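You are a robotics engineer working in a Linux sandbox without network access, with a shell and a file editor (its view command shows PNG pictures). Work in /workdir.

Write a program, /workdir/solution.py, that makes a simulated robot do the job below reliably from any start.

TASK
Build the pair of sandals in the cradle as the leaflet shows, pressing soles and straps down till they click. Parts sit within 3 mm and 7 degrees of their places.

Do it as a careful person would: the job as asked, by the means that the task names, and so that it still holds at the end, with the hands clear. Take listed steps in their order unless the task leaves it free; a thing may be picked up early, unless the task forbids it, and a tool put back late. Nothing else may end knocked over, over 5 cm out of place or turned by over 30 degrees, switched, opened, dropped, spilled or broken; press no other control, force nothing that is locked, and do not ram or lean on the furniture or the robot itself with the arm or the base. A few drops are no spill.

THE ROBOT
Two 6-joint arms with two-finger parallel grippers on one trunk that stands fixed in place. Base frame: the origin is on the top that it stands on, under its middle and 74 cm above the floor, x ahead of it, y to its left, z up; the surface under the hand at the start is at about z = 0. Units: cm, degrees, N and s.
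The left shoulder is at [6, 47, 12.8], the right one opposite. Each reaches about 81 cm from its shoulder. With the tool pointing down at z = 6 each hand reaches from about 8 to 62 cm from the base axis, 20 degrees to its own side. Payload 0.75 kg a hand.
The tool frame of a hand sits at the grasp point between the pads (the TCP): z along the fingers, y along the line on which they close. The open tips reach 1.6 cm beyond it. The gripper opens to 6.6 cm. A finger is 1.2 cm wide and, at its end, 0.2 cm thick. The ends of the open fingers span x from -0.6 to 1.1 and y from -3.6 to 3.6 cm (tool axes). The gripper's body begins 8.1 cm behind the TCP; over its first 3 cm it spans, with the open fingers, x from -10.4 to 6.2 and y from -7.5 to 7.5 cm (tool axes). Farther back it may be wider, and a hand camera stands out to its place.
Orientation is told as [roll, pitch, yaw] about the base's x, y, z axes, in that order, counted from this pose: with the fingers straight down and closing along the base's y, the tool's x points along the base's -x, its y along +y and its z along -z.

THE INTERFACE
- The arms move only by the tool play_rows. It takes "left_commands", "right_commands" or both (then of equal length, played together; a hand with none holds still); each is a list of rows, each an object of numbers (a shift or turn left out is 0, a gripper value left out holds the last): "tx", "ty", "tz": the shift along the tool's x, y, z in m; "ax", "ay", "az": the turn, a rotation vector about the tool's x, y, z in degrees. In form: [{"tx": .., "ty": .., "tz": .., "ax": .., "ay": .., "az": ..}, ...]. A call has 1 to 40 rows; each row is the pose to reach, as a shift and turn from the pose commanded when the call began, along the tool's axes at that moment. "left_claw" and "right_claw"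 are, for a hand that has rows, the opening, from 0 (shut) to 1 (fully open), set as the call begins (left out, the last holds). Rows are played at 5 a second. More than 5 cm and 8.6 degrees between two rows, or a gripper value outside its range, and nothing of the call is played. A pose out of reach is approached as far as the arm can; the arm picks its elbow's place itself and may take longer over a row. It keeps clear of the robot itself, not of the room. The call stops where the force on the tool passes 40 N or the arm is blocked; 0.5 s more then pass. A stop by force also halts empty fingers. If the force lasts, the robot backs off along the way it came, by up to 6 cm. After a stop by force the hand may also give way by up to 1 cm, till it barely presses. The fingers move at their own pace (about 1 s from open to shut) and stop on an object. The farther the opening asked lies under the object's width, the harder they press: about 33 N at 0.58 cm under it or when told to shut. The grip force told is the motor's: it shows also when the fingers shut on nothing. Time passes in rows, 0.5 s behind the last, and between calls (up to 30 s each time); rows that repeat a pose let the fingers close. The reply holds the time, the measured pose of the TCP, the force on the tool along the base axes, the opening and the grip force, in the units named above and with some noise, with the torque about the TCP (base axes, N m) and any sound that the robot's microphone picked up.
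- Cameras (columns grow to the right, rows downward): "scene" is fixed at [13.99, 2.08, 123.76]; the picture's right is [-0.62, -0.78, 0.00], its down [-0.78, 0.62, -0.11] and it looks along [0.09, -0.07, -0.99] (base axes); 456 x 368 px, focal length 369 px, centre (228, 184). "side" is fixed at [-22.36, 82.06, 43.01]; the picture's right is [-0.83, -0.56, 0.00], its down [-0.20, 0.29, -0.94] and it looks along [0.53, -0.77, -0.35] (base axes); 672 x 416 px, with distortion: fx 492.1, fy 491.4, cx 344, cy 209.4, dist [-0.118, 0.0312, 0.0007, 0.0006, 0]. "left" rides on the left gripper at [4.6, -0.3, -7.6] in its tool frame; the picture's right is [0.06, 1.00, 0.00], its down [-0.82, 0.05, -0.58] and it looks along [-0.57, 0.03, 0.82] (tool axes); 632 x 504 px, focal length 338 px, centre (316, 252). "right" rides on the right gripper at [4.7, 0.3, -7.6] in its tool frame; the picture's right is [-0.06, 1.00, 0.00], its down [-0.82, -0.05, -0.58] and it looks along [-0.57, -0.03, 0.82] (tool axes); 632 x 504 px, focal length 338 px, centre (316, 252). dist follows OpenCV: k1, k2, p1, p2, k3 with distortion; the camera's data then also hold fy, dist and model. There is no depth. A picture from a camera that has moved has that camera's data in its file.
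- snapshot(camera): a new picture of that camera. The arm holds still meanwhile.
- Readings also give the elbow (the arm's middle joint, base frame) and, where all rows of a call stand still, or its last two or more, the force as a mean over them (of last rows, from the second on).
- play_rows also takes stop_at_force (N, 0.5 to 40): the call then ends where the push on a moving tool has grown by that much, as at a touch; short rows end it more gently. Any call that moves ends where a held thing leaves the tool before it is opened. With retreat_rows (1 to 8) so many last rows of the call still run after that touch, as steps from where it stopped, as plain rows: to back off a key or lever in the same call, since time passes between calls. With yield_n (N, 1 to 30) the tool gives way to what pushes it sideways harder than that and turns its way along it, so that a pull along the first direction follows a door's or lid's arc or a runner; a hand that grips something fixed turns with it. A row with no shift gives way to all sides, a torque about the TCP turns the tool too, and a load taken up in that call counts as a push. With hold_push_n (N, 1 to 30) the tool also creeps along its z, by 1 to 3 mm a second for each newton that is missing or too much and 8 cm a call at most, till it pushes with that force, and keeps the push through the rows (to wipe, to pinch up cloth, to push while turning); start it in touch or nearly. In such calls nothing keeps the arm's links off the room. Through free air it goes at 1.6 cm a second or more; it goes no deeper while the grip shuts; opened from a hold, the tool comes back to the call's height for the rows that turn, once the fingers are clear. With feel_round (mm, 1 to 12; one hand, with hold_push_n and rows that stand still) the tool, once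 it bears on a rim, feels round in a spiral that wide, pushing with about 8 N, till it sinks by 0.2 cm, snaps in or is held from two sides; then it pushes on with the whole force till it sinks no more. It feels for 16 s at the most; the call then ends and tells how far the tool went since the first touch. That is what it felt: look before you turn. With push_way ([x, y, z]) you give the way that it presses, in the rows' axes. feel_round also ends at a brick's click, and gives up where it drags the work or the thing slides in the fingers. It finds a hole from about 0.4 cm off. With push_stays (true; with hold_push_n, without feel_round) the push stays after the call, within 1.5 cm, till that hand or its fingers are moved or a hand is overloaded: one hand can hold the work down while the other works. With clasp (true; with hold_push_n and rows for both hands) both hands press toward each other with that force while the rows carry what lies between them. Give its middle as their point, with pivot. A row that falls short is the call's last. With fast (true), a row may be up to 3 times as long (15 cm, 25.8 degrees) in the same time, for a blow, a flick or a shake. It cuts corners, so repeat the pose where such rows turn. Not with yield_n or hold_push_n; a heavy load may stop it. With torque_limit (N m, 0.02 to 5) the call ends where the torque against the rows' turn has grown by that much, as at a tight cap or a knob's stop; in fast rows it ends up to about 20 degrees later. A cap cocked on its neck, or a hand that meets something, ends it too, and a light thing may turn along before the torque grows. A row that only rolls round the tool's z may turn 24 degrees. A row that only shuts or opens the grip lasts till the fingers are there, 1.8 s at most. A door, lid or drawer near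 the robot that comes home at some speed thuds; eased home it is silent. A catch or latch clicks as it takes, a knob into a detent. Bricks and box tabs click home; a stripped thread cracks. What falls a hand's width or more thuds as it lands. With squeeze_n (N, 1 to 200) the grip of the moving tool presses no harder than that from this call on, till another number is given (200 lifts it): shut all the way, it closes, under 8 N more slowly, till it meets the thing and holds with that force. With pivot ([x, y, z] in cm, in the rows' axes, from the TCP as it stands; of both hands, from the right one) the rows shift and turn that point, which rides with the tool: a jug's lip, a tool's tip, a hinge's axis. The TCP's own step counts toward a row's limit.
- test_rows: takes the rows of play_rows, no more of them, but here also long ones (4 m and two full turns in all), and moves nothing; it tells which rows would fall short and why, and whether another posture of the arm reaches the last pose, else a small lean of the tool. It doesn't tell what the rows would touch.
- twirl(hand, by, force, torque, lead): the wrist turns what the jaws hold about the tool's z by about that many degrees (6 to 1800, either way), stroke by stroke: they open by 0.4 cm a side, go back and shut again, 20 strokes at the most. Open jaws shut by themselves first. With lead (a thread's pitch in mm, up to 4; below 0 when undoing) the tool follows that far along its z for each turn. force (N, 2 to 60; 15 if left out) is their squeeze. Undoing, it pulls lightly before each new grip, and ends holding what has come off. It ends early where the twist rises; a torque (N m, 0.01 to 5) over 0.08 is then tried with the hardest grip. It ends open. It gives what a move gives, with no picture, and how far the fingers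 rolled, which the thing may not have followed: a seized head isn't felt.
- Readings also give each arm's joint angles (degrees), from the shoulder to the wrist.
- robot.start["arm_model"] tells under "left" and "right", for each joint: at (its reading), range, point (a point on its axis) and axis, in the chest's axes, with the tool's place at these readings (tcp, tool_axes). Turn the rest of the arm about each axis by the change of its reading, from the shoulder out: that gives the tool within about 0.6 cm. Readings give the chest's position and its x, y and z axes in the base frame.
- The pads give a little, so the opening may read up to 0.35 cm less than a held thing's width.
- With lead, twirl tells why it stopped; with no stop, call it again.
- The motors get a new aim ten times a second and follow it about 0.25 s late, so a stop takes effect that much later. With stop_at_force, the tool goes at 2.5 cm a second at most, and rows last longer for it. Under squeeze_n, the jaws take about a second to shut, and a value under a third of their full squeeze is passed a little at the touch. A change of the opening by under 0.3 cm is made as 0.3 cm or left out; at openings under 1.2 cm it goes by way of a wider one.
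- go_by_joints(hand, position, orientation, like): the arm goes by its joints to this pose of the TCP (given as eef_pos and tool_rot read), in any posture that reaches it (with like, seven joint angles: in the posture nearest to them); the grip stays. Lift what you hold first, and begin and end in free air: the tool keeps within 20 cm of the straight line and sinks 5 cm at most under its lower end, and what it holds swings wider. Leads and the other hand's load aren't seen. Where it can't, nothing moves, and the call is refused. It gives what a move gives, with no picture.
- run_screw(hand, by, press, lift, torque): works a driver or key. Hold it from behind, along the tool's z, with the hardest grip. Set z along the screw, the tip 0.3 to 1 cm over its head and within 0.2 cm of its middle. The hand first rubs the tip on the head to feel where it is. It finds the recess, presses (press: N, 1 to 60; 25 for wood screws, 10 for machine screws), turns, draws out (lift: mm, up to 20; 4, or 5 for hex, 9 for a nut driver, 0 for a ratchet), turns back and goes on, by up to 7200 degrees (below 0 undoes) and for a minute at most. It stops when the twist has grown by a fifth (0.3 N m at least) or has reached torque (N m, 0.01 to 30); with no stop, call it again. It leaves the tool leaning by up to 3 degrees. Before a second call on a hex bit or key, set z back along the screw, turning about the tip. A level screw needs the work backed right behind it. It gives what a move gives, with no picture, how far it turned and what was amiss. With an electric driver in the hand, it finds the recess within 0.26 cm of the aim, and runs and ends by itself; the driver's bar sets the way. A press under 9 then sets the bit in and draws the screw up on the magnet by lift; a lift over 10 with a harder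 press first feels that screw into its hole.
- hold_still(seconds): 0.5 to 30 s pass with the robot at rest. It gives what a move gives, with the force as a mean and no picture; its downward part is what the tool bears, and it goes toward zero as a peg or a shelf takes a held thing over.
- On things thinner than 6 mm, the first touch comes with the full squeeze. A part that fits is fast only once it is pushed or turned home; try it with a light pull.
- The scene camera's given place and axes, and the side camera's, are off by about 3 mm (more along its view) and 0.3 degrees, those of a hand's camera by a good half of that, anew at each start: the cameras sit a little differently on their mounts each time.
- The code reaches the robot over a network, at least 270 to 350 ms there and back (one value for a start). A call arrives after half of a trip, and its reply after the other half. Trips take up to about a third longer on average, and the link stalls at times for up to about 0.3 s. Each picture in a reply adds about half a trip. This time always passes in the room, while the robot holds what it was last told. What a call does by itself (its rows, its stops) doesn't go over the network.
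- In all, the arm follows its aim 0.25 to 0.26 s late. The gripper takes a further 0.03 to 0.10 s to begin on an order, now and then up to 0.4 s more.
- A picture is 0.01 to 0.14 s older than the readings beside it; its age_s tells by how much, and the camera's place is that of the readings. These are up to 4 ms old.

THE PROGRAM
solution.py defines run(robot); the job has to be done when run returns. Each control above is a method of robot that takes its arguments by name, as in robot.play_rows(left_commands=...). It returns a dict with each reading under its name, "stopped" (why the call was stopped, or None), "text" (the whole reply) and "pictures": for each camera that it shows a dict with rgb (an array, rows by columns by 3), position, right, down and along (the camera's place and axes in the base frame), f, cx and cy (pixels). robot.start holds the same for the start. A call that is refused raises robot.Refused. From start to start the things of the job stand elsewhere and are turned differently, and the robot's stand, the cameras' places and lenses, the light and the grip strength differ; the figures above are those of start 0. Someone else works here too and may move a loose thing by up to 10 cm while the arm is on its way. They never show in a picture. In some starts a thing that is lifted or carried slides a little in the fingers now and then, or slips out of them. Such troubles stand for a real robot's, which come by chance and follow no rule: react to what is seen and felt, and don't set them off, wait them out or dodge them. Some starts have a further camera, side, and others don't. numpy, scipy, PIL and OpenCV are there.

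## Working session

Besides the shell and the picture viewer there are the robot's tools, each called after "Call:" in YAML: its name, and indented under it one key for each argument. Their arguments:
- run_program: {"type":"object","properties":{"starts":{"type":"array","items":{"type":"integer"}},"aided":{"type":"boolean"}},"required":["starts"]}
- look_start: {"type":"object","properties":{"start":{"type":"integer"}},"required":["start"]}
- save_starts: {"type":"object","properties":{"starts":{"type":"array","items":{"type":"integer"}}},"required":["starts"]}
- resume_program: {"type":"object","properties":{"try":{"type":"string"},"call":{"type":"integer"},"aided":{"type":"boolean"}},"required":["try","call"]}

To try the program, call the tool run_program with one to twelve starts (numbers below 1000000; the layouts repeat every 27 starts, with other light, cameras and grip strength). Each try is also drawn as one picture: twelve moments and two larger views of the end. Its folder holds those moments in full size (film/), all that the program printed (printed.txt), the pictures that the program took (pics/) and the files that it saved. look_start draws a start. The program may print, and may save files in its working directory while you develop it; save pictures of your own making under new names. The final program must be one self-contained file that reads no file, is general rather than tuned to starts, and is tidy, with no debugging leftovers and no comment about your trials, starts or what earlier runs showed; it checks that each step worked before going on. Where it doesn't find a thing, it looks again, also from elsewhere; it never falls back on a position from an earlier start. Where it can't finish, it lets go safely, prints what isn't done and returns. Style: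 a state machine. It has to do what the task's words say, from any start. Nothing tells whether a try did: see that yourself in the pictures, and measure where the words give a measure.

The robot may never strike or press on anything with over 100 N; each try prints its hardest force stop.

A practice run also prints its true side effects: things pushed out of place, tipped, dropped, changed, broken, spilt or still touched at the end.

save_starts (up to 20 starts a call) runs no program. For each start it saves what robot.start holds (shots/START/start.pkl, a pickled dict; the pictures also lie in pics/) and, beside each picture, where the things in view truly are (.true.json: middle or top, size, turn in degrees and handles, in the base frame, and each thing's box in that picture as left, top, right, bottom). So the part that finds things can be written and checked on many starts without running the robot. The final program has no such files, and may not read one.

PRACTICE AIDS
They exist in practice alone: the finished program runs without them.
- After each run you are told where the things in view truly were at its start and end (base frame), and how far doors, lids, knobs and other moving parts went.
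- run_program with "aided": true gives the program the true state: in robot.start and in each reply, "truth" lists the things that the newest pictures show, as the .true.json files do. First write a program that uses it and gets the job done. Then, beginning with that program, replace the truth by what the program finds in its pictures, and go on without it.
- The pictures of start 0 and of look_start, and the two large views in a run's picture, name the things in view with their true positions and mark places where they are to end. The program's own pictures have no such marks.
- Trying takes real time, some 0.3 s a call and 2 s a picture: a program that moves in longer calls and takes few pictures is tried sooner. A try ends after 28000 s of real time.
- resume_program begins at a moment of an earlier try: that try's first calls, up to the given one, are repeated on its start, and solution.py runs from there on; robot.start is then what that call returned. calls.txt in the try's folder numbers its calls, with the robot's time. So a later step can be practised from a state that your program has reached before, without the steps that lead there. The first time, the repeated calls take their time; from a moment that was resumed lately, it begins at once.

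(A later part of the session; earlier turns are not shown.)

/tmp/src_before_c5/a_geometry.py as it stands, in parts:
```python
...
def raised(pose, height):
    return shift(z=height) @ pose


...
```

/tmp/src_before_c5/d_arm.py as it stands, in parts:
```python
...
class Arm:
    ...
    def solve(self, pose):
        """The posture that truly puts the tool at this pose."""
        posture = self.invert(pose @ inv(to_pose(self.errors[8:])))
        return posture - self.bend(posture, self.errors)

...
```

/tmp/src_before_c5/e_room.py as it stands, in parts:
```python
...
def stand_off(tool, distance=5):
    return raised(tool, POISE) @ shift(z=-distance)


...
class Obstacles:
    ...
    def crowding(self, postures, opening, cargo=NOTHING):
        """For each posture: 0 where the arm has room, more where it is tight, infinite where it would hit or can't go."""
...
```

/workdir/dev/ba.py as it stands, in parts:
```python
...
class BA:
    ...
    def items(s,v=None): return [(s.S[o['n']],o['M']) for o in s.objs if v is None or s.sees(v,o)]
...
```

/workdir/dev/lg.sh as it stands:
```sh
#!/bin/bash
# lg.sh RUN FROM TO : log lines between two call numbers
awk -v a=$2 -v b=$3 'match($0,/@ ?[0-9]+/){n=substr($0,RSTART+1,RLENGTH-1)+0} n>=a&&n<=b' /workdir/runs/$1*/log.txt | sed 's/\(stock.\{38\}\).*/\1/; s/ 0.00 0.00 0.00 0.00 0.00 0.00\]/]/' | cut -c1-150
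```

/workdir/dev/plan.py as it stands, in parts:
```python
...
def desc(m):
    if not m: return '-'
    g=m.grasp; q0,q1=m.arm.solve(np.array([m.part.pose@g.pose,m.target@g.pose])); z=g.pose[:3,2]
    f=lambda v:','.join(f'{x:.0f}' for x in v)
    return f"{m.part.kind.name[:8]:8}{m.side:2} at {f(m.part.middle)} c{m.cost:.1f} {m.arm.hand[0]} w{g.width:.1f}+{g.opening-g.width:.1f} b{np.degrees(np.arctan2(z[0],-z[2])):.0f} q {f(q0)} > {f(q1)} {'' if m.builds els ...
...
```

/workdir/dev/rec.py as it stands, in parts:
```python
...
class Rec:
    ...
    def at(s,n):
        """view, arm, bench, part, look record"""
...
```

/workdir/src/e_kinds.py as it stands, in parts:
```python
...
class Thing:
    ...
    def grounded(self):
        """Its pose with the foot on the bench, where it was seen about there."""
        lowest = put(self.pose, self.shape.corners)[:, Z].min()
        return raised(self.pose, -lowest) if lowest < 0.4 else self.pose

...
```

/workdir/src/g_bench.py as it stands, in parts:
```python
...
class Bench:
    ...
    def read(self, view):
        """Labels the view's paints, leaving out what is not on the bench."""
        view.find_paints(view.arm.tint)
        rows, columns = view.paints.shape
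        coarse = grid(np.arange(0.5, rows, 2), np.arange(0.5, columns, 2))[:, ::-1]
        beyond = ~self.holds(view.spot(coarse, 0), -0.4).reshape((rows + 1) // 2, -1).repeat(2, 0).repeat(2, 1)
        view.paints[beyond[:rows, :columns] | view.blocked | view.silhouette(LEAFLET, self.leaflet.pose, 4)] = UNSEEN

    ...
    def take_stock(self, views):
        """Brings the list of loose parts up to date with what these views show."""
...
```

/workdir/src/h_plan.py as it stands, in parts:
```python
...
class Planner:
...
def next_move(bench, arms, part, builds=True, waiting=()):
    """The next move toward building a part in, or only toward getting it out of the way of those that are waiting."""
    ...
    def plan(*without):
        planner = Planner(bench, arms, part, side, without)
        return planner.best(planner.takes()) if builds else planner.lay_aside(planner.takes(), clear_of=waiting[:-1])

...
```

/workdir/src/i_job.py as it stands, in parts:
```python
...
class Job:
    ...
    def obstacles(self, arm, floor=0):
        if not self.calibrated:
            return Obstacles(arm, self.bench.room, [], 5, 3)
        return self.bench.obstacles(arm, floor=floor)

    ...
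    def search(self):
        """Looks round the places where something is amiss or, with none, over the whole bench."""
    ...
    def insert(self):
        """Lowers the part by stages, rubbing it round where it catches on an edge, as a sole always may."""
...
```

```bash
cd /workdir && dev/lg.sh 029_start71 355 440 | cut -c1-170 | head -40; echo; dev/lg.sh 029_start67 1010 1040 | cut -c1-170; echo;  dev/lg.sh 029_start63 676 712 | cut -c1-170
```

```text
DONE footbed 1 @ 355
  approach @355 648s
MOVE toe strap -1 at [25 -48 1] c2.2 right w5.5+1.1 b105 q [-15 -10 146 11 53 12] > [35 9 124 15 54 64] ASIDE [28 -24 1]
    confirm 359 True moved [0.02 -0.03 0.17] 9.1 [128 108] truth d=[0.41 0.32 0.21] yaw -160.0 tilt 95
  approach @359 653s
MOVE toe strap -1 at [25 -48 1] c1.5 right w0.3+1.8 b102 q [-21 -16 151 13 55 -133] > [37 1 134 18 45 -97] ASIDE [28 -24 1]
    confirm 362 True moved [0.02 -0.05 -0.05] 9.0 [136 127] truth d=[0.43 0.27 0.16] yaw -160.0 tilt 95
  approach @362 657s
MOVE toe strap -1 at [25 -48 1] c2.1 right w5.5+1.1 b105 q [-15 -11 146 10 53 13] > [35 9 124 15 54 64] ASIDE [28 -24 1]
    confirm 365 True moved [-0.01 0.03 0.10] 9.0 [122 105] truth d=[0.42 0.30 0.26] yaw -160.0 tilt 95
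  approach @365 660s
MOVE toe strap -1 at [25 -48 1] c1.5 right w0.3+1.8 b102 q [-21 -16 151 13 55 -133] > [37 1 134 18 45 -97] ASIDE [28 -24 1]
    confirm 368 True moved [-0.02 -0.04 -0.09] 8.9 [135 129] truth d=[0.40 0.26 0.17] yaw -160.0 tilt 95
  approach @368 664s
MOVE toe strap -1 at [25 -48 1] c2.1 right w5.5+1.1 b105 q [-15 -11 146 10 53 13] > [35 9 124 15 54 64] ASIDE [28 -24 1]
    confirm 371 True moved [0.01 0.03 0.10] 8.9 [123 107] truth d=[0.41 0.29 0.27] yaw -160.0 tilt 95
  approach @371 667s
MOVE toe strap -1 at [25 -48 1] c1.5 right w0.3+1.8 b102 q [-21 -16 151 13 55 -133] > [37 1 134 18 45 -97] ASIDE [28 -24 1]
    confirm 374 True moved [0.00 -0.02 -0.11] 9.0 [136 129] truth d=[0.41 0.27 0.16] yaw -160.0 tilt 95
  approach @374 671s
MOVE toe strap -1 at [25 -48 1] c2.1 right w5.5+1.1 b105 q [-15 -11 146 10 53 13] > [35 9 124 15 54 64] ASIDE [28 -24 1]
    confirm 377 True moved [-0.00 0.02 0.09] 9.0 [127 106] truth d=[0.41 0.29 0.26] yaw -160.0 tilt 95
  approach @377 674s
MOVE toe strap -1 at [25 -48 1] c1.5 right w0.3+1.8 b102 q [-21 -16 151 13 55 -133] > [37 1 134 18 45 -97] ASIDE [28 -24 1]
    confirm 380 True moved [0.00 -0.03 -0.08] 8.9 [135 126] truth d=[0.41 0.26 0.18] yaw -160.0 tilt 95
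  approach @380 677s
MOVE toe strap -1 at [25 -48 1] c2.1 right w5.5+1.1 b105 q [-15 -11 146 10 53 13] > [35 9 124 15 54 64] ASIDE [28 -24 1]
    confirm 383 True moved [-0.00 0.08 0.08] 8.9 [126 109] truth d=[0.41 0.34 0.25] yaw -160.0 tilt 95
  approach @383 681s
MOVE toe strap -1 at [25 -48 1] c2.1 right w0.3+1.8 b90 q [6 -14 148 -7 54 -45] > [50 16 113 -3 67 1] ASIDE [28 -24 1]
    confirm 385 True moved [-0.10 -0.03 0.02] 8.5 [98 89] truth d=[0.31 0.31 0.28] yaw -160.0 tilt 95
  approach @385 683s
MOVE toe strap -1 at [25 -48 1] c1.5 right w0.3+1.8 b102 q [-21 -16 151 13 55 -133] > [37 1 134 18 45 -97] ASIDE [28 -24 1]
    confirm 387 True moved [0.10 -0.03 -0.10] 8.9 [137 128] truth d=[0.41 0.28 0.18] yaw -160.0 tilt 95
  approach @387 686s
MOVE toe strap -1 at [25 -48 1] c2.1 right w5.5+1.1 b105 q [-15 -11 146 10 53 13] > [35 9 124 15 54 64] ASIDE [28 -24 1]
    confirm 390 True moved [0.01 0.07 0.05] 8.0 [121 105] truth d=[0.43 0.35 0.22] yaw -160.0 tilt 95
  approach @390 689s
MOVE toe strap -1 at [25 -48 1] c2.0 right w0.3+1.8 b90 q [7 -15 149 -7 54 -44] > [50 16 113 -3 67 1] ASIDE [28 -24 1]
    confirm 392 True moved [-0.12 -0.02 0.05] 8.3 [98 90] truth d=[0.31 0.33 0.27] yaw -160.0 tilt 95

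  approach @1017 1544s
MOVE heel strap 1 at [25 18 2] c0.4 left w4.3+1.8 b-8 q [-76 3 131 49 49 -109] > [-59 34 68 -8 81 -57] 
    confirm 1020 True moved [0.79 0.36 -1.27] 9.5 [130  94] truth d=[-0.51 -0.24 0.07] yaw 2.0 tilt 45
  approach @1020 1547s
MOVE heel strap 1 at [26 18 1] c0.5 left w4.3+1.8 b-8 q [-70 5 128 37 45 83] > [-60 34 69 -8 81 122] 
    confirm 1023 True moved [0.62 -0.02 -0.20] 9.4 [255 236] truth d=[0.11 -0.26 -0.14] yaw 2.0 tilt 45
  approach @1023 1551s
MOVE heel strap 1 at [26 18 1] c0.5 left w4.3+1.8 b-8 q [-75 6 131 52 47 66] > [-60 34 69 -8 81 122] 
    confirm 1025 True moved [0.00 0.01 0.00] 0.0 [253 236] truth d=[0.11 -0.25 -0.13] yaw 2.0 tilt 45
  take @1025 1552s
    close_in 3 [-0.05 0.07 -0.12] rot [0.2 -0.1 0.0]
    confirm 1029 True moved [-0.02 0.00 0.01] 0.0 [505 452] truth d=[0.10 -0.25 -0.12] yaw 2.0 tilt 45
    sink 1030 1.59 went [0.08 0.02 -1.46] F [0.2, -0.6, 3.3] 
  weigh_up @1032 1558s
    held 1033 [0.17 0.02 0.05 0.46 0.52 0.51] [221 183] sq -0.000 op 4.3 truth d=[0.17 -0.03 -0.06] yaw 2.0 tilt 45
  aim @1034 1562s
    held 1035 [-0.01 -0.00 -0.02 0.10 0.29 -0.09] [219 185] sq -0.000 op 4.28 truth d=[-0.01 0.01 -0.14] yaw 0.0 tilt 0
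    register 1035 [-0.13 -0.06 -0.12 -0.01 -0.56 0.21 0.01 0.03 0.48 0.07 -0.07 0.05] [922 761]
    close_in 6 [-0.03 -0.04 -0.01] rot [-0.0 0.0 0.1]
    held 1042 [0.01 -0.00 -0.00 -0.01 -0.03 -0.07] [222 188] sq -0.000 op 4.3 truth d=[0.06 -0.08 -0.06] yaw 1.0 tilt 0
    register 1042 [-0.12 -0.02 -0.11 -0.02 -0.57 0.20 0.02 0.03 0.51 0.09 -0.07 0.06] [770 633]
    close_in 6 [-0.02 0.01 -0.06] rot [0.1 0.2 -0.0]
    held 1049 [0.00 -0.00 0.00 -0.06 -0.07 0.02] [221 183] sq -0.000 op 4.3 truth d=[0.08 0.00 -0.09] yaw 1.0 tilt 0
    register 1049 [-0.10 -0.04 -0.14 -0.01 -0.60 0.17 0.02 0.03 0.52 0.09 -0.07 0.09] [760 621]
    close_in 6 [0.01 -0.04 0.02] rot [0.1 0.0 -0.0]
    held 1056 [0.00 0.00 -0.00 0.08 0.01 0.03] [219 185] sq -0.000 op 4.28 truth d=[0.03 -0.07 -0.04] yaw 1.0 tilt 1
    register 1056 [-0.14 -0.04 -0.14 -0.01 -0.59 0.17 0.02 0.04 0.51 0.09 -0.07 0.10] [772 632]
    close_in 12 [-0.16 -0.02 -0.09] rot [0.0 -0.1 -0.1]

  weigh_up @679 1091s
    held 680 [0.01 -0.01 -0.12 -0.57 2.05 -0.05] [167 144] sq 0.000 op 4.29 truth d=[-0.09 -0.16 -0.02] yaw -107.0 tilt 178
    to heel strap -1 at [10 -21 5] c12.5 right w4.3+1.8 b-178 q [81 -10 139 3 51 10] > [78 -2 136 1 45 82] ASIDE [13 -21 3]
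INJECTED drop 683 heel strap [11.3 -21.0 5.8]
TROUBLE 683 carry held thing left the tool (injected)
  recover @683 1109s
  weigh_up @685 1111s
    held 686 NONE [200  43] 4.39
    to heel strap -1 at [13 -21 9] c12.5 right w4.3+1.8 b-178 q [78 -10 130 1 59 78] > [78 -2 136 1 45 82] ASIDE [13 -21 3]
INJECTED drop 689 heel strap [11.1 -20.9 5.8]
TROUBLE 689 carry held thing left the tool (injected)
  recover @689 1127s
  weigh_up @691 1129s
    held 692 NONE [200  48] 4.42
    to heel strap -1 at [13 -21 9] c12.5 right w4.3+1.8 b-178 q [79 -10 131 1 59 82] > [78 -2 136 1 45 82] ASIDE [13 -21 3]
  set_down @693 1141s
    held 694 NONE [198  41] 4.42
    STOPPED 697 stopped in row 3 (right hand): the force on the tool passed its limit at 40 N (the readings are from after the stop); the commanded po
TROUBLE 697 set_down stopped in row 3 (right hand): the force on the tool passed its limit at 40 N (the readings are from after the stop); the command
  recover @697 1147s
  weigh_up @699 1150s
    held 700 [-0.09 0.00 1.07 0.10 0.38 -0.05] [180 153] sq -0.000 op 4.26 truth d=[-0.18 -0.16 0.01] yaw 180.0 tilt 179
    to heel strap -1 at [13 -20 6] c12.5 right w4.3+1.8 b-178 q [79 -8 133 1 53 82] > [79 -3 136 0 48 83] ASIDE [13 -21 3]
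INJECTED drop 703 heel strap [11.2 -20.6 6.6]
TROUBLE 703 carry held thing left the tool (injected)
  recover @703 1166s
  weigh_up @705 1168s
    held 706 NONE [225  55] 4.39
    to heel strap -1 at [13 -20 9] c12.5 right w4.3+1.8 b-178 q [79 -11 130 1 59 82] > [79 -3 136 0 48 83] ASIDE [13 -21 3]
INJECTED drop 709 heel strap [11.3 -20.9 6.8]
TROUBLE 709 carry held thing left the tool (injected)
  recover @709 1183s
    STOPPED 710 stopped in row 3 (right hand): the held thing left the tool; the commanded pose is now the measured one
TROUBLE 710 recover stopped in row 3 (right hand): the held thing left the tool; the commanded pose is now the measured one
  recover @710 1184s
  weigh_up @712 1185s
TROUBLE 713 weigh_up the heel strap isn't in the fingers
```

```bash
cd /workdir && cat > /tmp/v.py <<'E'
import sys,time; sys.path.insert(0,'/workdir/dev')
from rec import *
import plan
R=Rec('029_start69')
ns=[n for n in R.looks if 740<n<=750]
vs=[R.at(n) for n in ns]; B=vs[-1][2]; B.loose=[]
B.take_stock([v[0] for v in vs]); p=B.loose[0]
arms=[next(R.at(n)[1] for n in R.looks if R.looks[n]['hand']==h and n>200) for h in('left','right')]
m=next_move(B,arms,p); print(plan.desc(m))
ob=B.obstacles(m.arm); tool=p.grounded@m.grasp.pose
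ps=m.arm.solve(np.array([tool,raised(tool,POISE),stand_off(tool), stand_off(tool, 2.5), raised(tool, HOVER)])); print(ps, ob.crowding(ps,m.grasp.opening))
E
python3 /tmp/v.py; cat > /tmp/i.py <<'E'
import sys,re,glob
import numpy as np
from collections import defaultdict
S=defaultdict(list)
for f in sorted(glob.glob('/workdir/runs/02[5-9]*/log.txt')):
    L=open(f).read().split('\n'); kind=None
    for i,l in enumerate(L):
        if l.startswith('MOVE'): kind=re.match(r'MOVE (.*?) -?1 at',l).group(1)
        if l.startswith('  inspect'):
            for l2 in L[i+1:i+4]:
                m=re.search(r'confirm (\d+) (\w+).*\[ *(\d+) +(\d+)\] truth',l2)
                if m: S[kind].append((round(int(m.group(4))/(int(m.group(3))+10),2),f.split('/')[-2],m.group(1),m.group(2))); break
for k,v in S.items():
    v.sort(); print(k,len(v),np.percentile([x[0] for x in v],[5,25,50,90]).round(2),v[:7])
E
python3 /tmp/i.py
```

```text
heel str-1 at 14,-20,3 c13.0 r w0.3+1.8 b-150 q 60,-12,156,47,15,121 > 109,25,125,-61,87,152 ASIDE 13,-18,2
[[ 60. -12. 156.  48.  15. 121.]
 [ 60. -17. 155.  34.  20. 135.]
 [ 57. -31. 154.  22.  35. 146.]
 [ 59. -24. 155.  26.  27. 143.]
 [ 60. -21. 153.  26.  26. 144.]] [ 9.  1. inf inf  2.]
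outsole 37 [0.73 0.86 0.89 0.91] [(0.45, '029_start64', '219', 'True'), (0.52, '029_start68', '215', 'True'), (0.78, '029_start70', '205', 'True'), (0.8, '028_start28', '123', 'True'), (0.8, '028_start57', '114', 'True'), (0.81, '028_start59', '146', 'True'), (0.81, '029_start66', '156', 'True')]
cork midsole 38 [0.56 0.95 0.95 0.96] [(0.48, '029_start68', '3421', 'True'), (0.51, '029_start68', '3306', 'True'), (0.57, '028_start57', '155', 'True'), (0.57, '029_start68', '3534', 'True'), (0.94, '028_start28', '205', 'True'), (0.94, '028_start60', '272', 'True'), (0.94, '028_start61', '263', 'True')]
heel cushion 36 [0.66 0.72 0.76 0.87] [(0.55, '028_start62', '265', 'True'), (0.64, '029_start63', '257', 'True'), (0.66, '029_start71', '291', 'True'), (0.67, '028_start60', '365', 'True'), (0.67, '029_start64', '380', 'True'), (0.67, '029_start65', '288', 'True'), (0.68, '028_start60', '337', 'True')]
footbed 33 [0.85 0.88 0.9  0.93] [(0.7, '029_start66', '502', 'True'), (0.85, '028_start59', '392', 'True'), (0.85, '028_start59', '475', 'True'), (0.85, '029_start70', '460', 'True'), (0.87, '028_start62', '391', 'True'), (0.87, '029_start71', '461', 'True'), (0.88, '028_start54', '343', 'True')]
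```

```bash
cd /workdir; ls; ls src dev; wc -l src/*.py
```

```text
dev
pics
runs
shots
solution.py
src
start0
tab.py
dev:
__pycache__
arm.py
ba.py
ba1.pkl
ba1.py
ba2.pkl
ba2.py
ba3.pkl
ba3.py
ba4.pkl
ba4.py
build.py
cal0.pkl
cals.pkl
col0.py
collect.py
crop.py
data.py
devrun.py
e1.py
ed.py
eng.py
fallback_024.py
fing.py
fing2.py
fr.py
furn.py
hy.py
init.py
kin.py
lg.sh
mod.py
odd.py
par0.json
plan.py
reach.py
rec.py
rect.py
regr.py
rig.py
scenes.py
sheet.py
sm.py
stiff.py
stock.py
stocks.pkl
stub.py
stub_drop.py
t1.py
t2.py

src:
__pycache__
a_geometry.py
b_shapes.py
c_vision.py
d_arm.py
e_kinds.py
e_room.py
f_sight.py
g_bench.py
h_plan.py
i_job.py
    86 src/a_geometry.py
   289 src/b_shapes.py
   222 src/c_vision.py
   216 src/d_arm.py
   204 src/e_kinds.py
   131 src/e_room.py
   151 src/f_sight.py
   363 src/g_bench.py
   185 src/h_plan.py
   437 src/i_job.py
  2284 total
```

```bash
cd /workdir; cat src/i_job.py
```

```text
from h_plan import *
# ----------------------------------------------------------- the state machine

MOST_TROUBLES, MOST_MOVES = 30, 70
MISHAPS = Trouble, ValueError, IndexError, StopIteration, cv2.error  # all but the first come of pictures that show too little


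class Job:
    """Each state does one step and returns the next state."""

    def __init__(self, robot):
        self.link = Link(robot)
        self.arms = [Hand(self.link, "left"), Hand(self.link, "right")]
        self.arm = None  # the one that is out of its parking place
        self.bench, self.calibrated = None, False
        self.move, self.hold = None, None  # the move under way, and its part's pose in the tool's axes while it is held
        self.views = []  # the looks at a part before it is taken
        self.suspects, self.clues = [], []  # places where something is amiss, and the looks that showed it
        self.seated = None  # the tool's pose with the held part in its place
        self.troubles, self.moves, self.surveys, self.clicks = [], 0, 0, 0
        self.attempts, self.doubts, self.presses = 0, 0, 0  # failures with the part at hand: to seat it, to see it, to make it click
        self.tamped = False  # whether the part at hand has been tamped since it was let go
        self.unheard = []  # the parts that lie in their places but were not heard to click

    def run(self):
        state = self.set_up
        while state:
            try:
                state = state()
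            except MISHAPS as trouble:
                self.troubles.append(str(trouble))
                if len(self.troubles) > MOST_TROUBLES + 3:
                    break
                state = self.recover if len(self.troubles) < MOST_TROUBLES else self.finish
        self.report()

    def report(self):
        built = [(part.kind, part.side) for part in self.bench.built] if self.bench else []
        missing = [f"{name} {kind.name}" for kind in KINDS for side, name in ((1, "left"), (-1, "right")) if (kind, side) not in built]
        missing += [f"the click of a {part.kind.name}" for part in self.unheard]
        print(f"Not done: {', '.join(missing)}. Last trouble: {self.troubles[-1]}." if missing else "Both sandals are built.")

    # ---- moving about

    @property
    def clicked(self):
        return self.link.clicks > self.clicks

    def cargo(self):
        if self.hold is None:
            return NOTHING
        cloud = self.move.part.shape.cloud
        return put(self.hold, cloud[::len(cloud) // 250 + 1])

    def obstacles(self, arm, floor=0):
        if not self.calibrated:
            return Obstacles(arm, self.bench.room, [], 5, 3)
        return self.bench.obstacles(arm, floor=floor)

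    def travel(self, arm, posture, opening=None, floor=0):
        """Takes an arm round the obstacles to a posture, after parking the other."""
        if self.arm not in (arm, None):
            self.park()
        self.arm = arm
        widest = max(arm.reading("opening"), opening or 0)
        arm.follow(self.obstacles(arm, floor).route(arm.posture, posture, widest, self.cargo()), opening)

    def rise(self, least, floor=0):
        """Lifts the hand straight up till it is clear, as far as the arm reaches."""
        arm = self.arm
        poses = raised(arm.pose, np.arange(1, 11.0))
        postures = arm.solve(poses)
        costs = self.obstacles(arm, floor).crowding(postures, arm.reading("opening"), self.cargo()).clip(0, 9)
        costs += 0.1 * np.arange(10) + 3 * (least - np.arange(1, 11)).clip(0)
        reached = np.cumprod(((postures > LOWEST) & (postures < HIGHEST)).all(1)) > 0
        if reached.any():
            arm.line(poses[costs[reached].argmin()], 0.8)
        if arm.adrift:
            arm.anchor()

    def park(self):
        self.travel(self.arm, PARK, 6.6)
        self.arm = None

    def look_from(self, arm, postures):
        views = []
        for posture in tour(arm.posture, postures):
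            self.travel(arm, posture, 6.6, 6)
            views.append(arm.look())
        return views

    def look_over(self, spots, height):
        """Views of the spots, each taken by the arm on its side."""
        views = []
        for arm in sorted(self.arms, key=lambda arm: arm is not self.arm):
            own = spots[(spots[:, Y] - self.bench.cradle.middle[Y]) * arm.side > 0]
            views += self.look_from(arm, arm.wide_views(own, self.obstacles(arm, 6), self.bench.leaflet, height))
        return views

    # ---- getting to know the bench

    def set_up(self):
        for arm in self.arms:
            fit = arm.mount(self.link.robot.start["pictures"][arm.hand])
            arm.anchor()
            arm.follow([PARK], 6.6)
            if fit < 0.6:
                arm.mount(self.link.call("snapshot", camera=arm.hand)["pictures"][arm.hand])
        return self.find_cradle

    def find_cradle(self):
        for swing in (0, 25, -15):
            for arm in self.arms:
                arm.follow([PARK + [swing * max(arm.side, 0), -abs(swing), 0, 0, 0, 0]])
            try:
                self.bench = Bench(find_fixtures(View(self.link.call("snapshot", camera="scene")["pictures"]["scene"])))
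                return self.calibrate
            except Trouble as trouble:
                self.troubles.append(str(trouble))
        return self.finish

    def calibrate(self):
        """Looks at the fixtures and over the whole bench, and learns from that where the hands truly are."""
        bench, close, wide, more = self.bench, [], [], len(self.troubles)
        for arm, rack in zip(self.arms, bench.racks):
            obstacles, spots = self.obstacles(arm), bench.spots()
            close += self.look_from(arm, [*arm.close_views(bench.cradle, 6 + more, obstacles), *arm.close_views(rack, 3 + more, obstacles)])
            views = self.look_over(spots[(spots[:, Y] - bench.cradle.middle[Y]) * arm.side > 0], 24)
            arm.tint = bench_tint(views)
            wide += views
        if not calibrate(self.arms, close, wide, [bench.cradle, *bench.racks]):
            raise Trouble("the hands' pictures of the cradle don't agree")
        self.bench, self.calibrated = Bench([bench.cradle, *bench.racks, bench.leaflet]), True
        self.bench.take_stock(close + wide)
        return self.choose

    def search(self):
        """Looks round the places where something is amiss or, with none, over the whole bench."""
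        spots = self.bench.spots(self.suspects, 14) if self.suspects else self.bench.spots()
        self.surveys += not self.suspects
        views, self.suspects, self.clues = self.clues, [], []
        if self.arm:
            self.rise(2, 6)
        self.bench.take_stock(views + self.look_over(spots, (24, 17, 21)[(self.surveys + len(self.troubles)) % 3]))
        return self.choose

    def choose(self):
        """Picks the next move, in the order of the leaflet."""
        bench, kind = self.bench, self.bench.due
        if kind is None:
            return self.finish
        parts = sorted(bench.of(kind, bench.loose), key=lambda part: -bench.side_for(part) * (self.arm.side if self.arm else 1))
        for part, side in itertools.product(parts, (1, -1)) if not (self.presses or self.tamped) else ():
            if bench.in_place(part, side, 0 if kind.clicks else 0.5) and (side == part.side or not kind.handed):
                self.move = Move(0, self.arm, part, None, part.pose, side, True)
                return self.press if kind.clicks else self.tamp
        self.move, self.moves = next(filter(None, (next_move(bench, self.arms, part) for part in parts)), None), self.moves + 1
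        if self.move and self.moves <= MOST_MOVES:
            return self.approach
        self.troubles.append(f"no hand gets the {kind.name} built in" if parts else f"no loose {kind.name} is to be found")
        if self.surveys > 3 or self.moves > MOST_MOVES:
            return self.finish
        for part in parts:
            bench.loose.remove(part)
        return self.search

    # ---- taking a part

    def pick_pose(self):
        """The tool's pose for taking the part, whose height is trusted once two views tell it."""
        part = self.move.part
        return (part.pose if len(self.views) > 1 else part.grounded) @ self.move.grasp.pose

    def see_part(self):
        """Looks at the part that is to be taken. Tells whether the planned move still suits it."""
        part, before = self.move.part, self.pick_pose()
        self.views.append(self.arm.look())
        self.bench.read(self.views[-1])
        if not self.bench.confirm(part, self.views, min(0.06 * self.doubts, 0.2)):
            self.doubts, self.clues = self.doubts + 1, self.views[-1:]
            self.lose_track(f"the {part.kind.name} isn't where it was")
        distance, angle = apart(before, self.pick_pose())
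        return distance < 0.8 and angle < 8

    def lose_track(self, why):
        part, self.hold = self.move.part, None
        if part in self.bench.loose:
            self.bench.loose.remove(part)
        self.suspects.append(part.middle)
        raise Trouble(why)

    def approach(self):
        arm, opening = self.move.arm, self.move.grasp.opening
        self.views = []
        self.travel(arm, self.obstacles(arm).vantage(self.pick_pose(), opening), opening)
        return self.take if self.see_part() else self.choose

    def take(self):
        arm, grasp = self.arm, self.move.grasp
        room = (grasp.opening - grasp.width) / 2
        for _ in range(2):
            arm.close_in(raised(self.pick_pose(), POISE), PAD, 0.08 + 0.1 * room)
            self.views = self.views[:1]
            if not self.see_part():
                self.rise(2)
                return self.choose
            miss = put(arm.tool(self.views[-1].posture), PAD) - put(self.pick_pose(), PAD)
            if norm(miss[:2]) < 0.25 * room + 0.03:
                break
        arm.sink(miss[Z] - 0.05)
        kind = self.move.part.kind
        if arm.grip(0, kind.squeeze) > grasp.width and kind.soft:  # the fingers lie beside a notch, not in it
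            grasp.width = kind.pinches[0].width
        if not self.fingers_agree():
            self.bench.fumbles.append(self.pick_pose())
            self.lose_track(f"the fingers didn't close on the {kind.name}")
        self.bench.loose.remove(self.move.part)
        self.hold = shift(*(put(inv(arm.pose) @ self.pick_pose(), PAD) - PAD) * [1, 0, 1]) @ inv(grasp.closed.pose)
        self.attempts, self.doubts, self.tamped, self.clicks = 0, 0, False, self.link.clicks
        self.rise(3)
        return self.weigh_up

    def fingers_agree(self):
        width = self.move.grasp.width
        return max(0.6 * width - 0.5, 0.1) < self.arm.reading("opening") < width + 0.6

    def see_held(self, view, others=()):
        """Brings the hold up to date. Tells whether the part shows clearly; if it doesn't, the fingers must feel it."""
        part = self.move.part
        hold = fit_held(view, part, self.hold, self.move.grasp.width, others) if self.fingers_agree() else None
        if hold is not None:
            self.hold = hold
        part.pose = self.arm.pose @ self.hold
        if self.arm.reading("opening") <= 0.1:
            self.lose_track(f"the {part.kind.name} isn't in the fingers")
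        return hold is not None

    def weigh_up(self):
        """Sees how the part sits in the fingers, and decides where it can go from that hold."""
        move = self.move
        seen = self.see_held(self.arm.look())
        takes = {self.arm: replace(move.grasp, pose=inv(self.hold), cost=0, skew=0)[None]}
        planner = Planner(self.bench, self.arms, move.part, move.side)
        self.attempts += 1
        onward = planner.build_in(takes) if move.builds and seen and self.attempts < 6 else None
        onward = onward or planner.lay_aside(takes, move.clear_of)
        if onward is None:
            raise Trouble(f"there is no place to put the {move.part.kind.name}")
        self.move = onward
        return self.carry

    def carry(self):
        move, arm = self.move, self.arm
        self.travel(arm, arm.solve(raised(move.target @ inv(self.hold), HOVER)))
        return self.aim if move.builds else self.set_down

    def slid(self):
        """Whether the part sits otherwise in the fingers than the move was planned for."""
        distance, angle = apart(self.move.grasp.pose @ shift(*PAD), inv(self.hold) @ shift(*PAD))
        return distance > 0.35 or angle > 5

    def let_go(self):
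        self.arm.grip(self.move.grasp.release)
        self.hold = None
        self.rise(3)

    def set_down(self):
        move, arm = self.move, self.arm
        self.see_held(arm.look())
        if self.slid():
            return self.weigh_up
        tool = move.target @ inv(self.hold)
        arm.sink(1 + arm.close_in(raised(tool, 1), PAD, 0.3)[Z])
        move.part.pose, move.part.moves = replace(move.part, pose=move.target).settled, move.part.moves + 1
        self.bench.loose.append(move.part)
        arm.relax()
        self.let_go()
        return self.choose

    # ---- building it in

    def aim(self):
        """Brings the part to just above its place, as the hand's camera sees the two."""
        move, arm, kind = self.move, self.arm, self.move.part.kind
        for attempt in range(4):
            view = arm.look()
            if not self.see_held(view) or self.slid():
                self.rise(1)
                return self.weigh_up
            error = self.bench.register(view, move.side, [move.part, *self.bench.loose_near(move.target)])
            goal = self.bench.goal(kind, move.side)
            turn = min(kind.turns, key=lambda turn: apart(goal @ turn, move.target)[1])
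            self.seated = error @ goal @ turn @ inv(self.hold)
            feet = put(self.hold, put(inv(turn), grid([-6, 6] if kind.handed else [0], [0], [0])))
            miss = put(arm.tool(view.posture), feet) - put(self.seated, feet)
            if attempt and norm(miss[:, :2] * [0.7, 1], axis=1).max() < 0.09 + 0.03 * attempt + 0.1 * kind.handed:
                break
            arm.close_in(raised(self.seated, kind.entry + 0.35), feet.mean(0), 0.08 + 0.04 * kind.handed)
        return self.insert

    def proud(self):
        """How far the held part would still be above its place if it hadn't slid in the fingers."""
        foot = self.hold[:3, 3]
        return (put(self.arm.pose, foot) - put(self.seated, foot))[Z]

    def insert(self):
        """Lowers the part by stages, rubbing it round where it catches on an edge, as a sole always may."""
        kind, height = self.move.part.kind, self.proud()
        for lower in kind.stages:
            if kind.handed:
                self.arm.rub(self.seated, kind.rub, kind.entry, lower - 0.1)
            else:
                self.arm.sink(height - lower)
            height = lower
            if self.proud() > max(lower + 0.2, 0.35):
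                height = max(self.proud() - 0.45, lower - 0.1)
                self.arm.rub(self.seated, kind.rub, self.proud(), height)
            if self.proud() > lower + 0.5 and not self.clicked:
                self.rise(3)
                return self.weigh_up
        return self.push if kind.paint in STRAP_PAINTS else self.release

    def press_down(self, point, firmly):
        """Pushes till the part clicks, the robot stops, or the hand has gone deeper than the part can."""
        floor = put(self.arm.pose, point)[Z] - 0.9
        try:
            for force, rows in [(8, 3), (8, 3), (12, 3), (26, 3)] if firmly else [(6, 3)] * 8:
                if self.clicked or put(self.arm.pose, point)[Z] < floor:
                    break
                self.arm.bear_down(point, force, rows)
        except Stopped:
            pass
        self.arm.relax()

    def push(self):
        self.arm.grip(0)
        self.press_down(PAD, self.attempts > 2)
        if not self.clicked:
            if not self.see_held(self.arm.look(), self.bench.built) or not self.bench.in_place(self.move.part, self.move.side, 0.15):
                self.rise(3)
                return self.weigh_up
        return self.release

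    def release(self):
        part = self.move.part
        part.pose = self.bench.goal(part.kind, self.move.side)
        self.bench.loose.append(part)
        self.let_go()
        return self.tick_off if self.clicked else self.inspect

    def inspect(self):
        """Checks by sight that the part lies in its place."""
        part, side, view = self.move.part, self.move.side, self.arm.look()
        view.camera = inv(self.bench.register(view, side, self.bench.loose_near(part.pose))) @ view.camera
        self.bench.read(view)
        part.pose = raised(self.bench.goal(part.kind, side), 0.1 * part.kind.clicks)
        seen = self.bench.confirm(part, [view], 0.1, (5, 3, 2)) or self.bench.confirm(part, [view], 0)
        if seen and self.bench.in_place(part, side):
            return self.press if part.kind.clicks else self.tick_off
        if not (part.kind.clicks or self.tamped):
            return self.tamp
        if not seen:
            self.lose_track(f"the {part.kind.name} doesn't show in its place")
        self.troubles.append(f"the {part.kind.name} doesn't lie in its place")
        return self.choose

    def touch_down(self, x, y, z):
        """Lowers the shut fingertips to just over a point of the part that lies in its place. Returns the tool's pose."""
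        point = self.bench.goal(self.move.part.kind, self.move.side) @ shift(x, y * self.move.side, z + 0.15)
        arm, tool = plan_press(self.bench, self.arms, self.move.part, point, self.arm)
        self.travel(arm, arm.solve(raised(tool, HOVER)), 0)
        arm.sink(0.7 + arm.close_in(raised(tool, 0.7), TIP, 0.15)[Z])
        return tool

    def tamp(self):
        """Rubs a part that has no catch down into its place with the fingertips."""
        self.tamped = True
        tool = self.touch_down(*self.move.part.kind.presses[0])
        self.arm.rub(tool, 0.6, -0.1, -0.6)
        self.rise(4)
        self.arm.grip(6.6)
        return self.inspect

    def press(self):
        """Presses a part that lies in its place till it clicks."""
        kind = self.move.part.kind
        for firmly, point in itertools.product((False, True), kind.presses):
            if not self.clicked:
                self.touch_down(*point)
                self.press_down(TIP, firmly)
                self.rise(2)
        if not self.clicked:
            self.presses += 1
            if self.presses < 3:
                self.lose_track(f"the {kind.name} doesn't click")
            self.unheard.append(self.move.part)
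        return self.tick_off

    def tick_off(self):
        part, side = self.move.part, self.move.side
        self.bench.loose.remove(part)
        part.side, part.pose = side, self.bench.goal(part.kind, side)
        self.bench.built.append(part)
        self.clicks, self.presses, self.tamped = self.link.clicks, 0, False
        return self.choose

    # ---- when something goes wrong, and the end

    def recover(self):
        """Gets the hand clear, and finds out what became of the part."""
        arm = self.arm
        if self.bench is None:
            return self.set_up
        if arm:
            arm.relax()
            if self.hold is None:
                self.suspects.append(arm.pose[:3, 3])
                arm.grip(min(arm.reading("opening") + 1.5, 6.6))
            self.rise(2)
        if not self.calibrated:
            self.suspects = []
            return self.calibrate
        return self.search if self.hold is None else self.weigh_up

    def finish(self):
        """Lets go of what is still held, near the bench, and parks the arm."""
        if self.hold is not None:
            points = put(self.arm.pose, np.r_[self.cargo(), fingers(FINGERTIP, self.arm.reading("opening"))])
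            below = height_map(np.concatenate([thing.cloud for thing in self.bench.things]))[cells_of(points)]
            self.arm.sink((points[:, Z] - below).min())
            self.let_go()
        if self.arm:
            self.park()


def run(robot):
    Job(robot).run()
```

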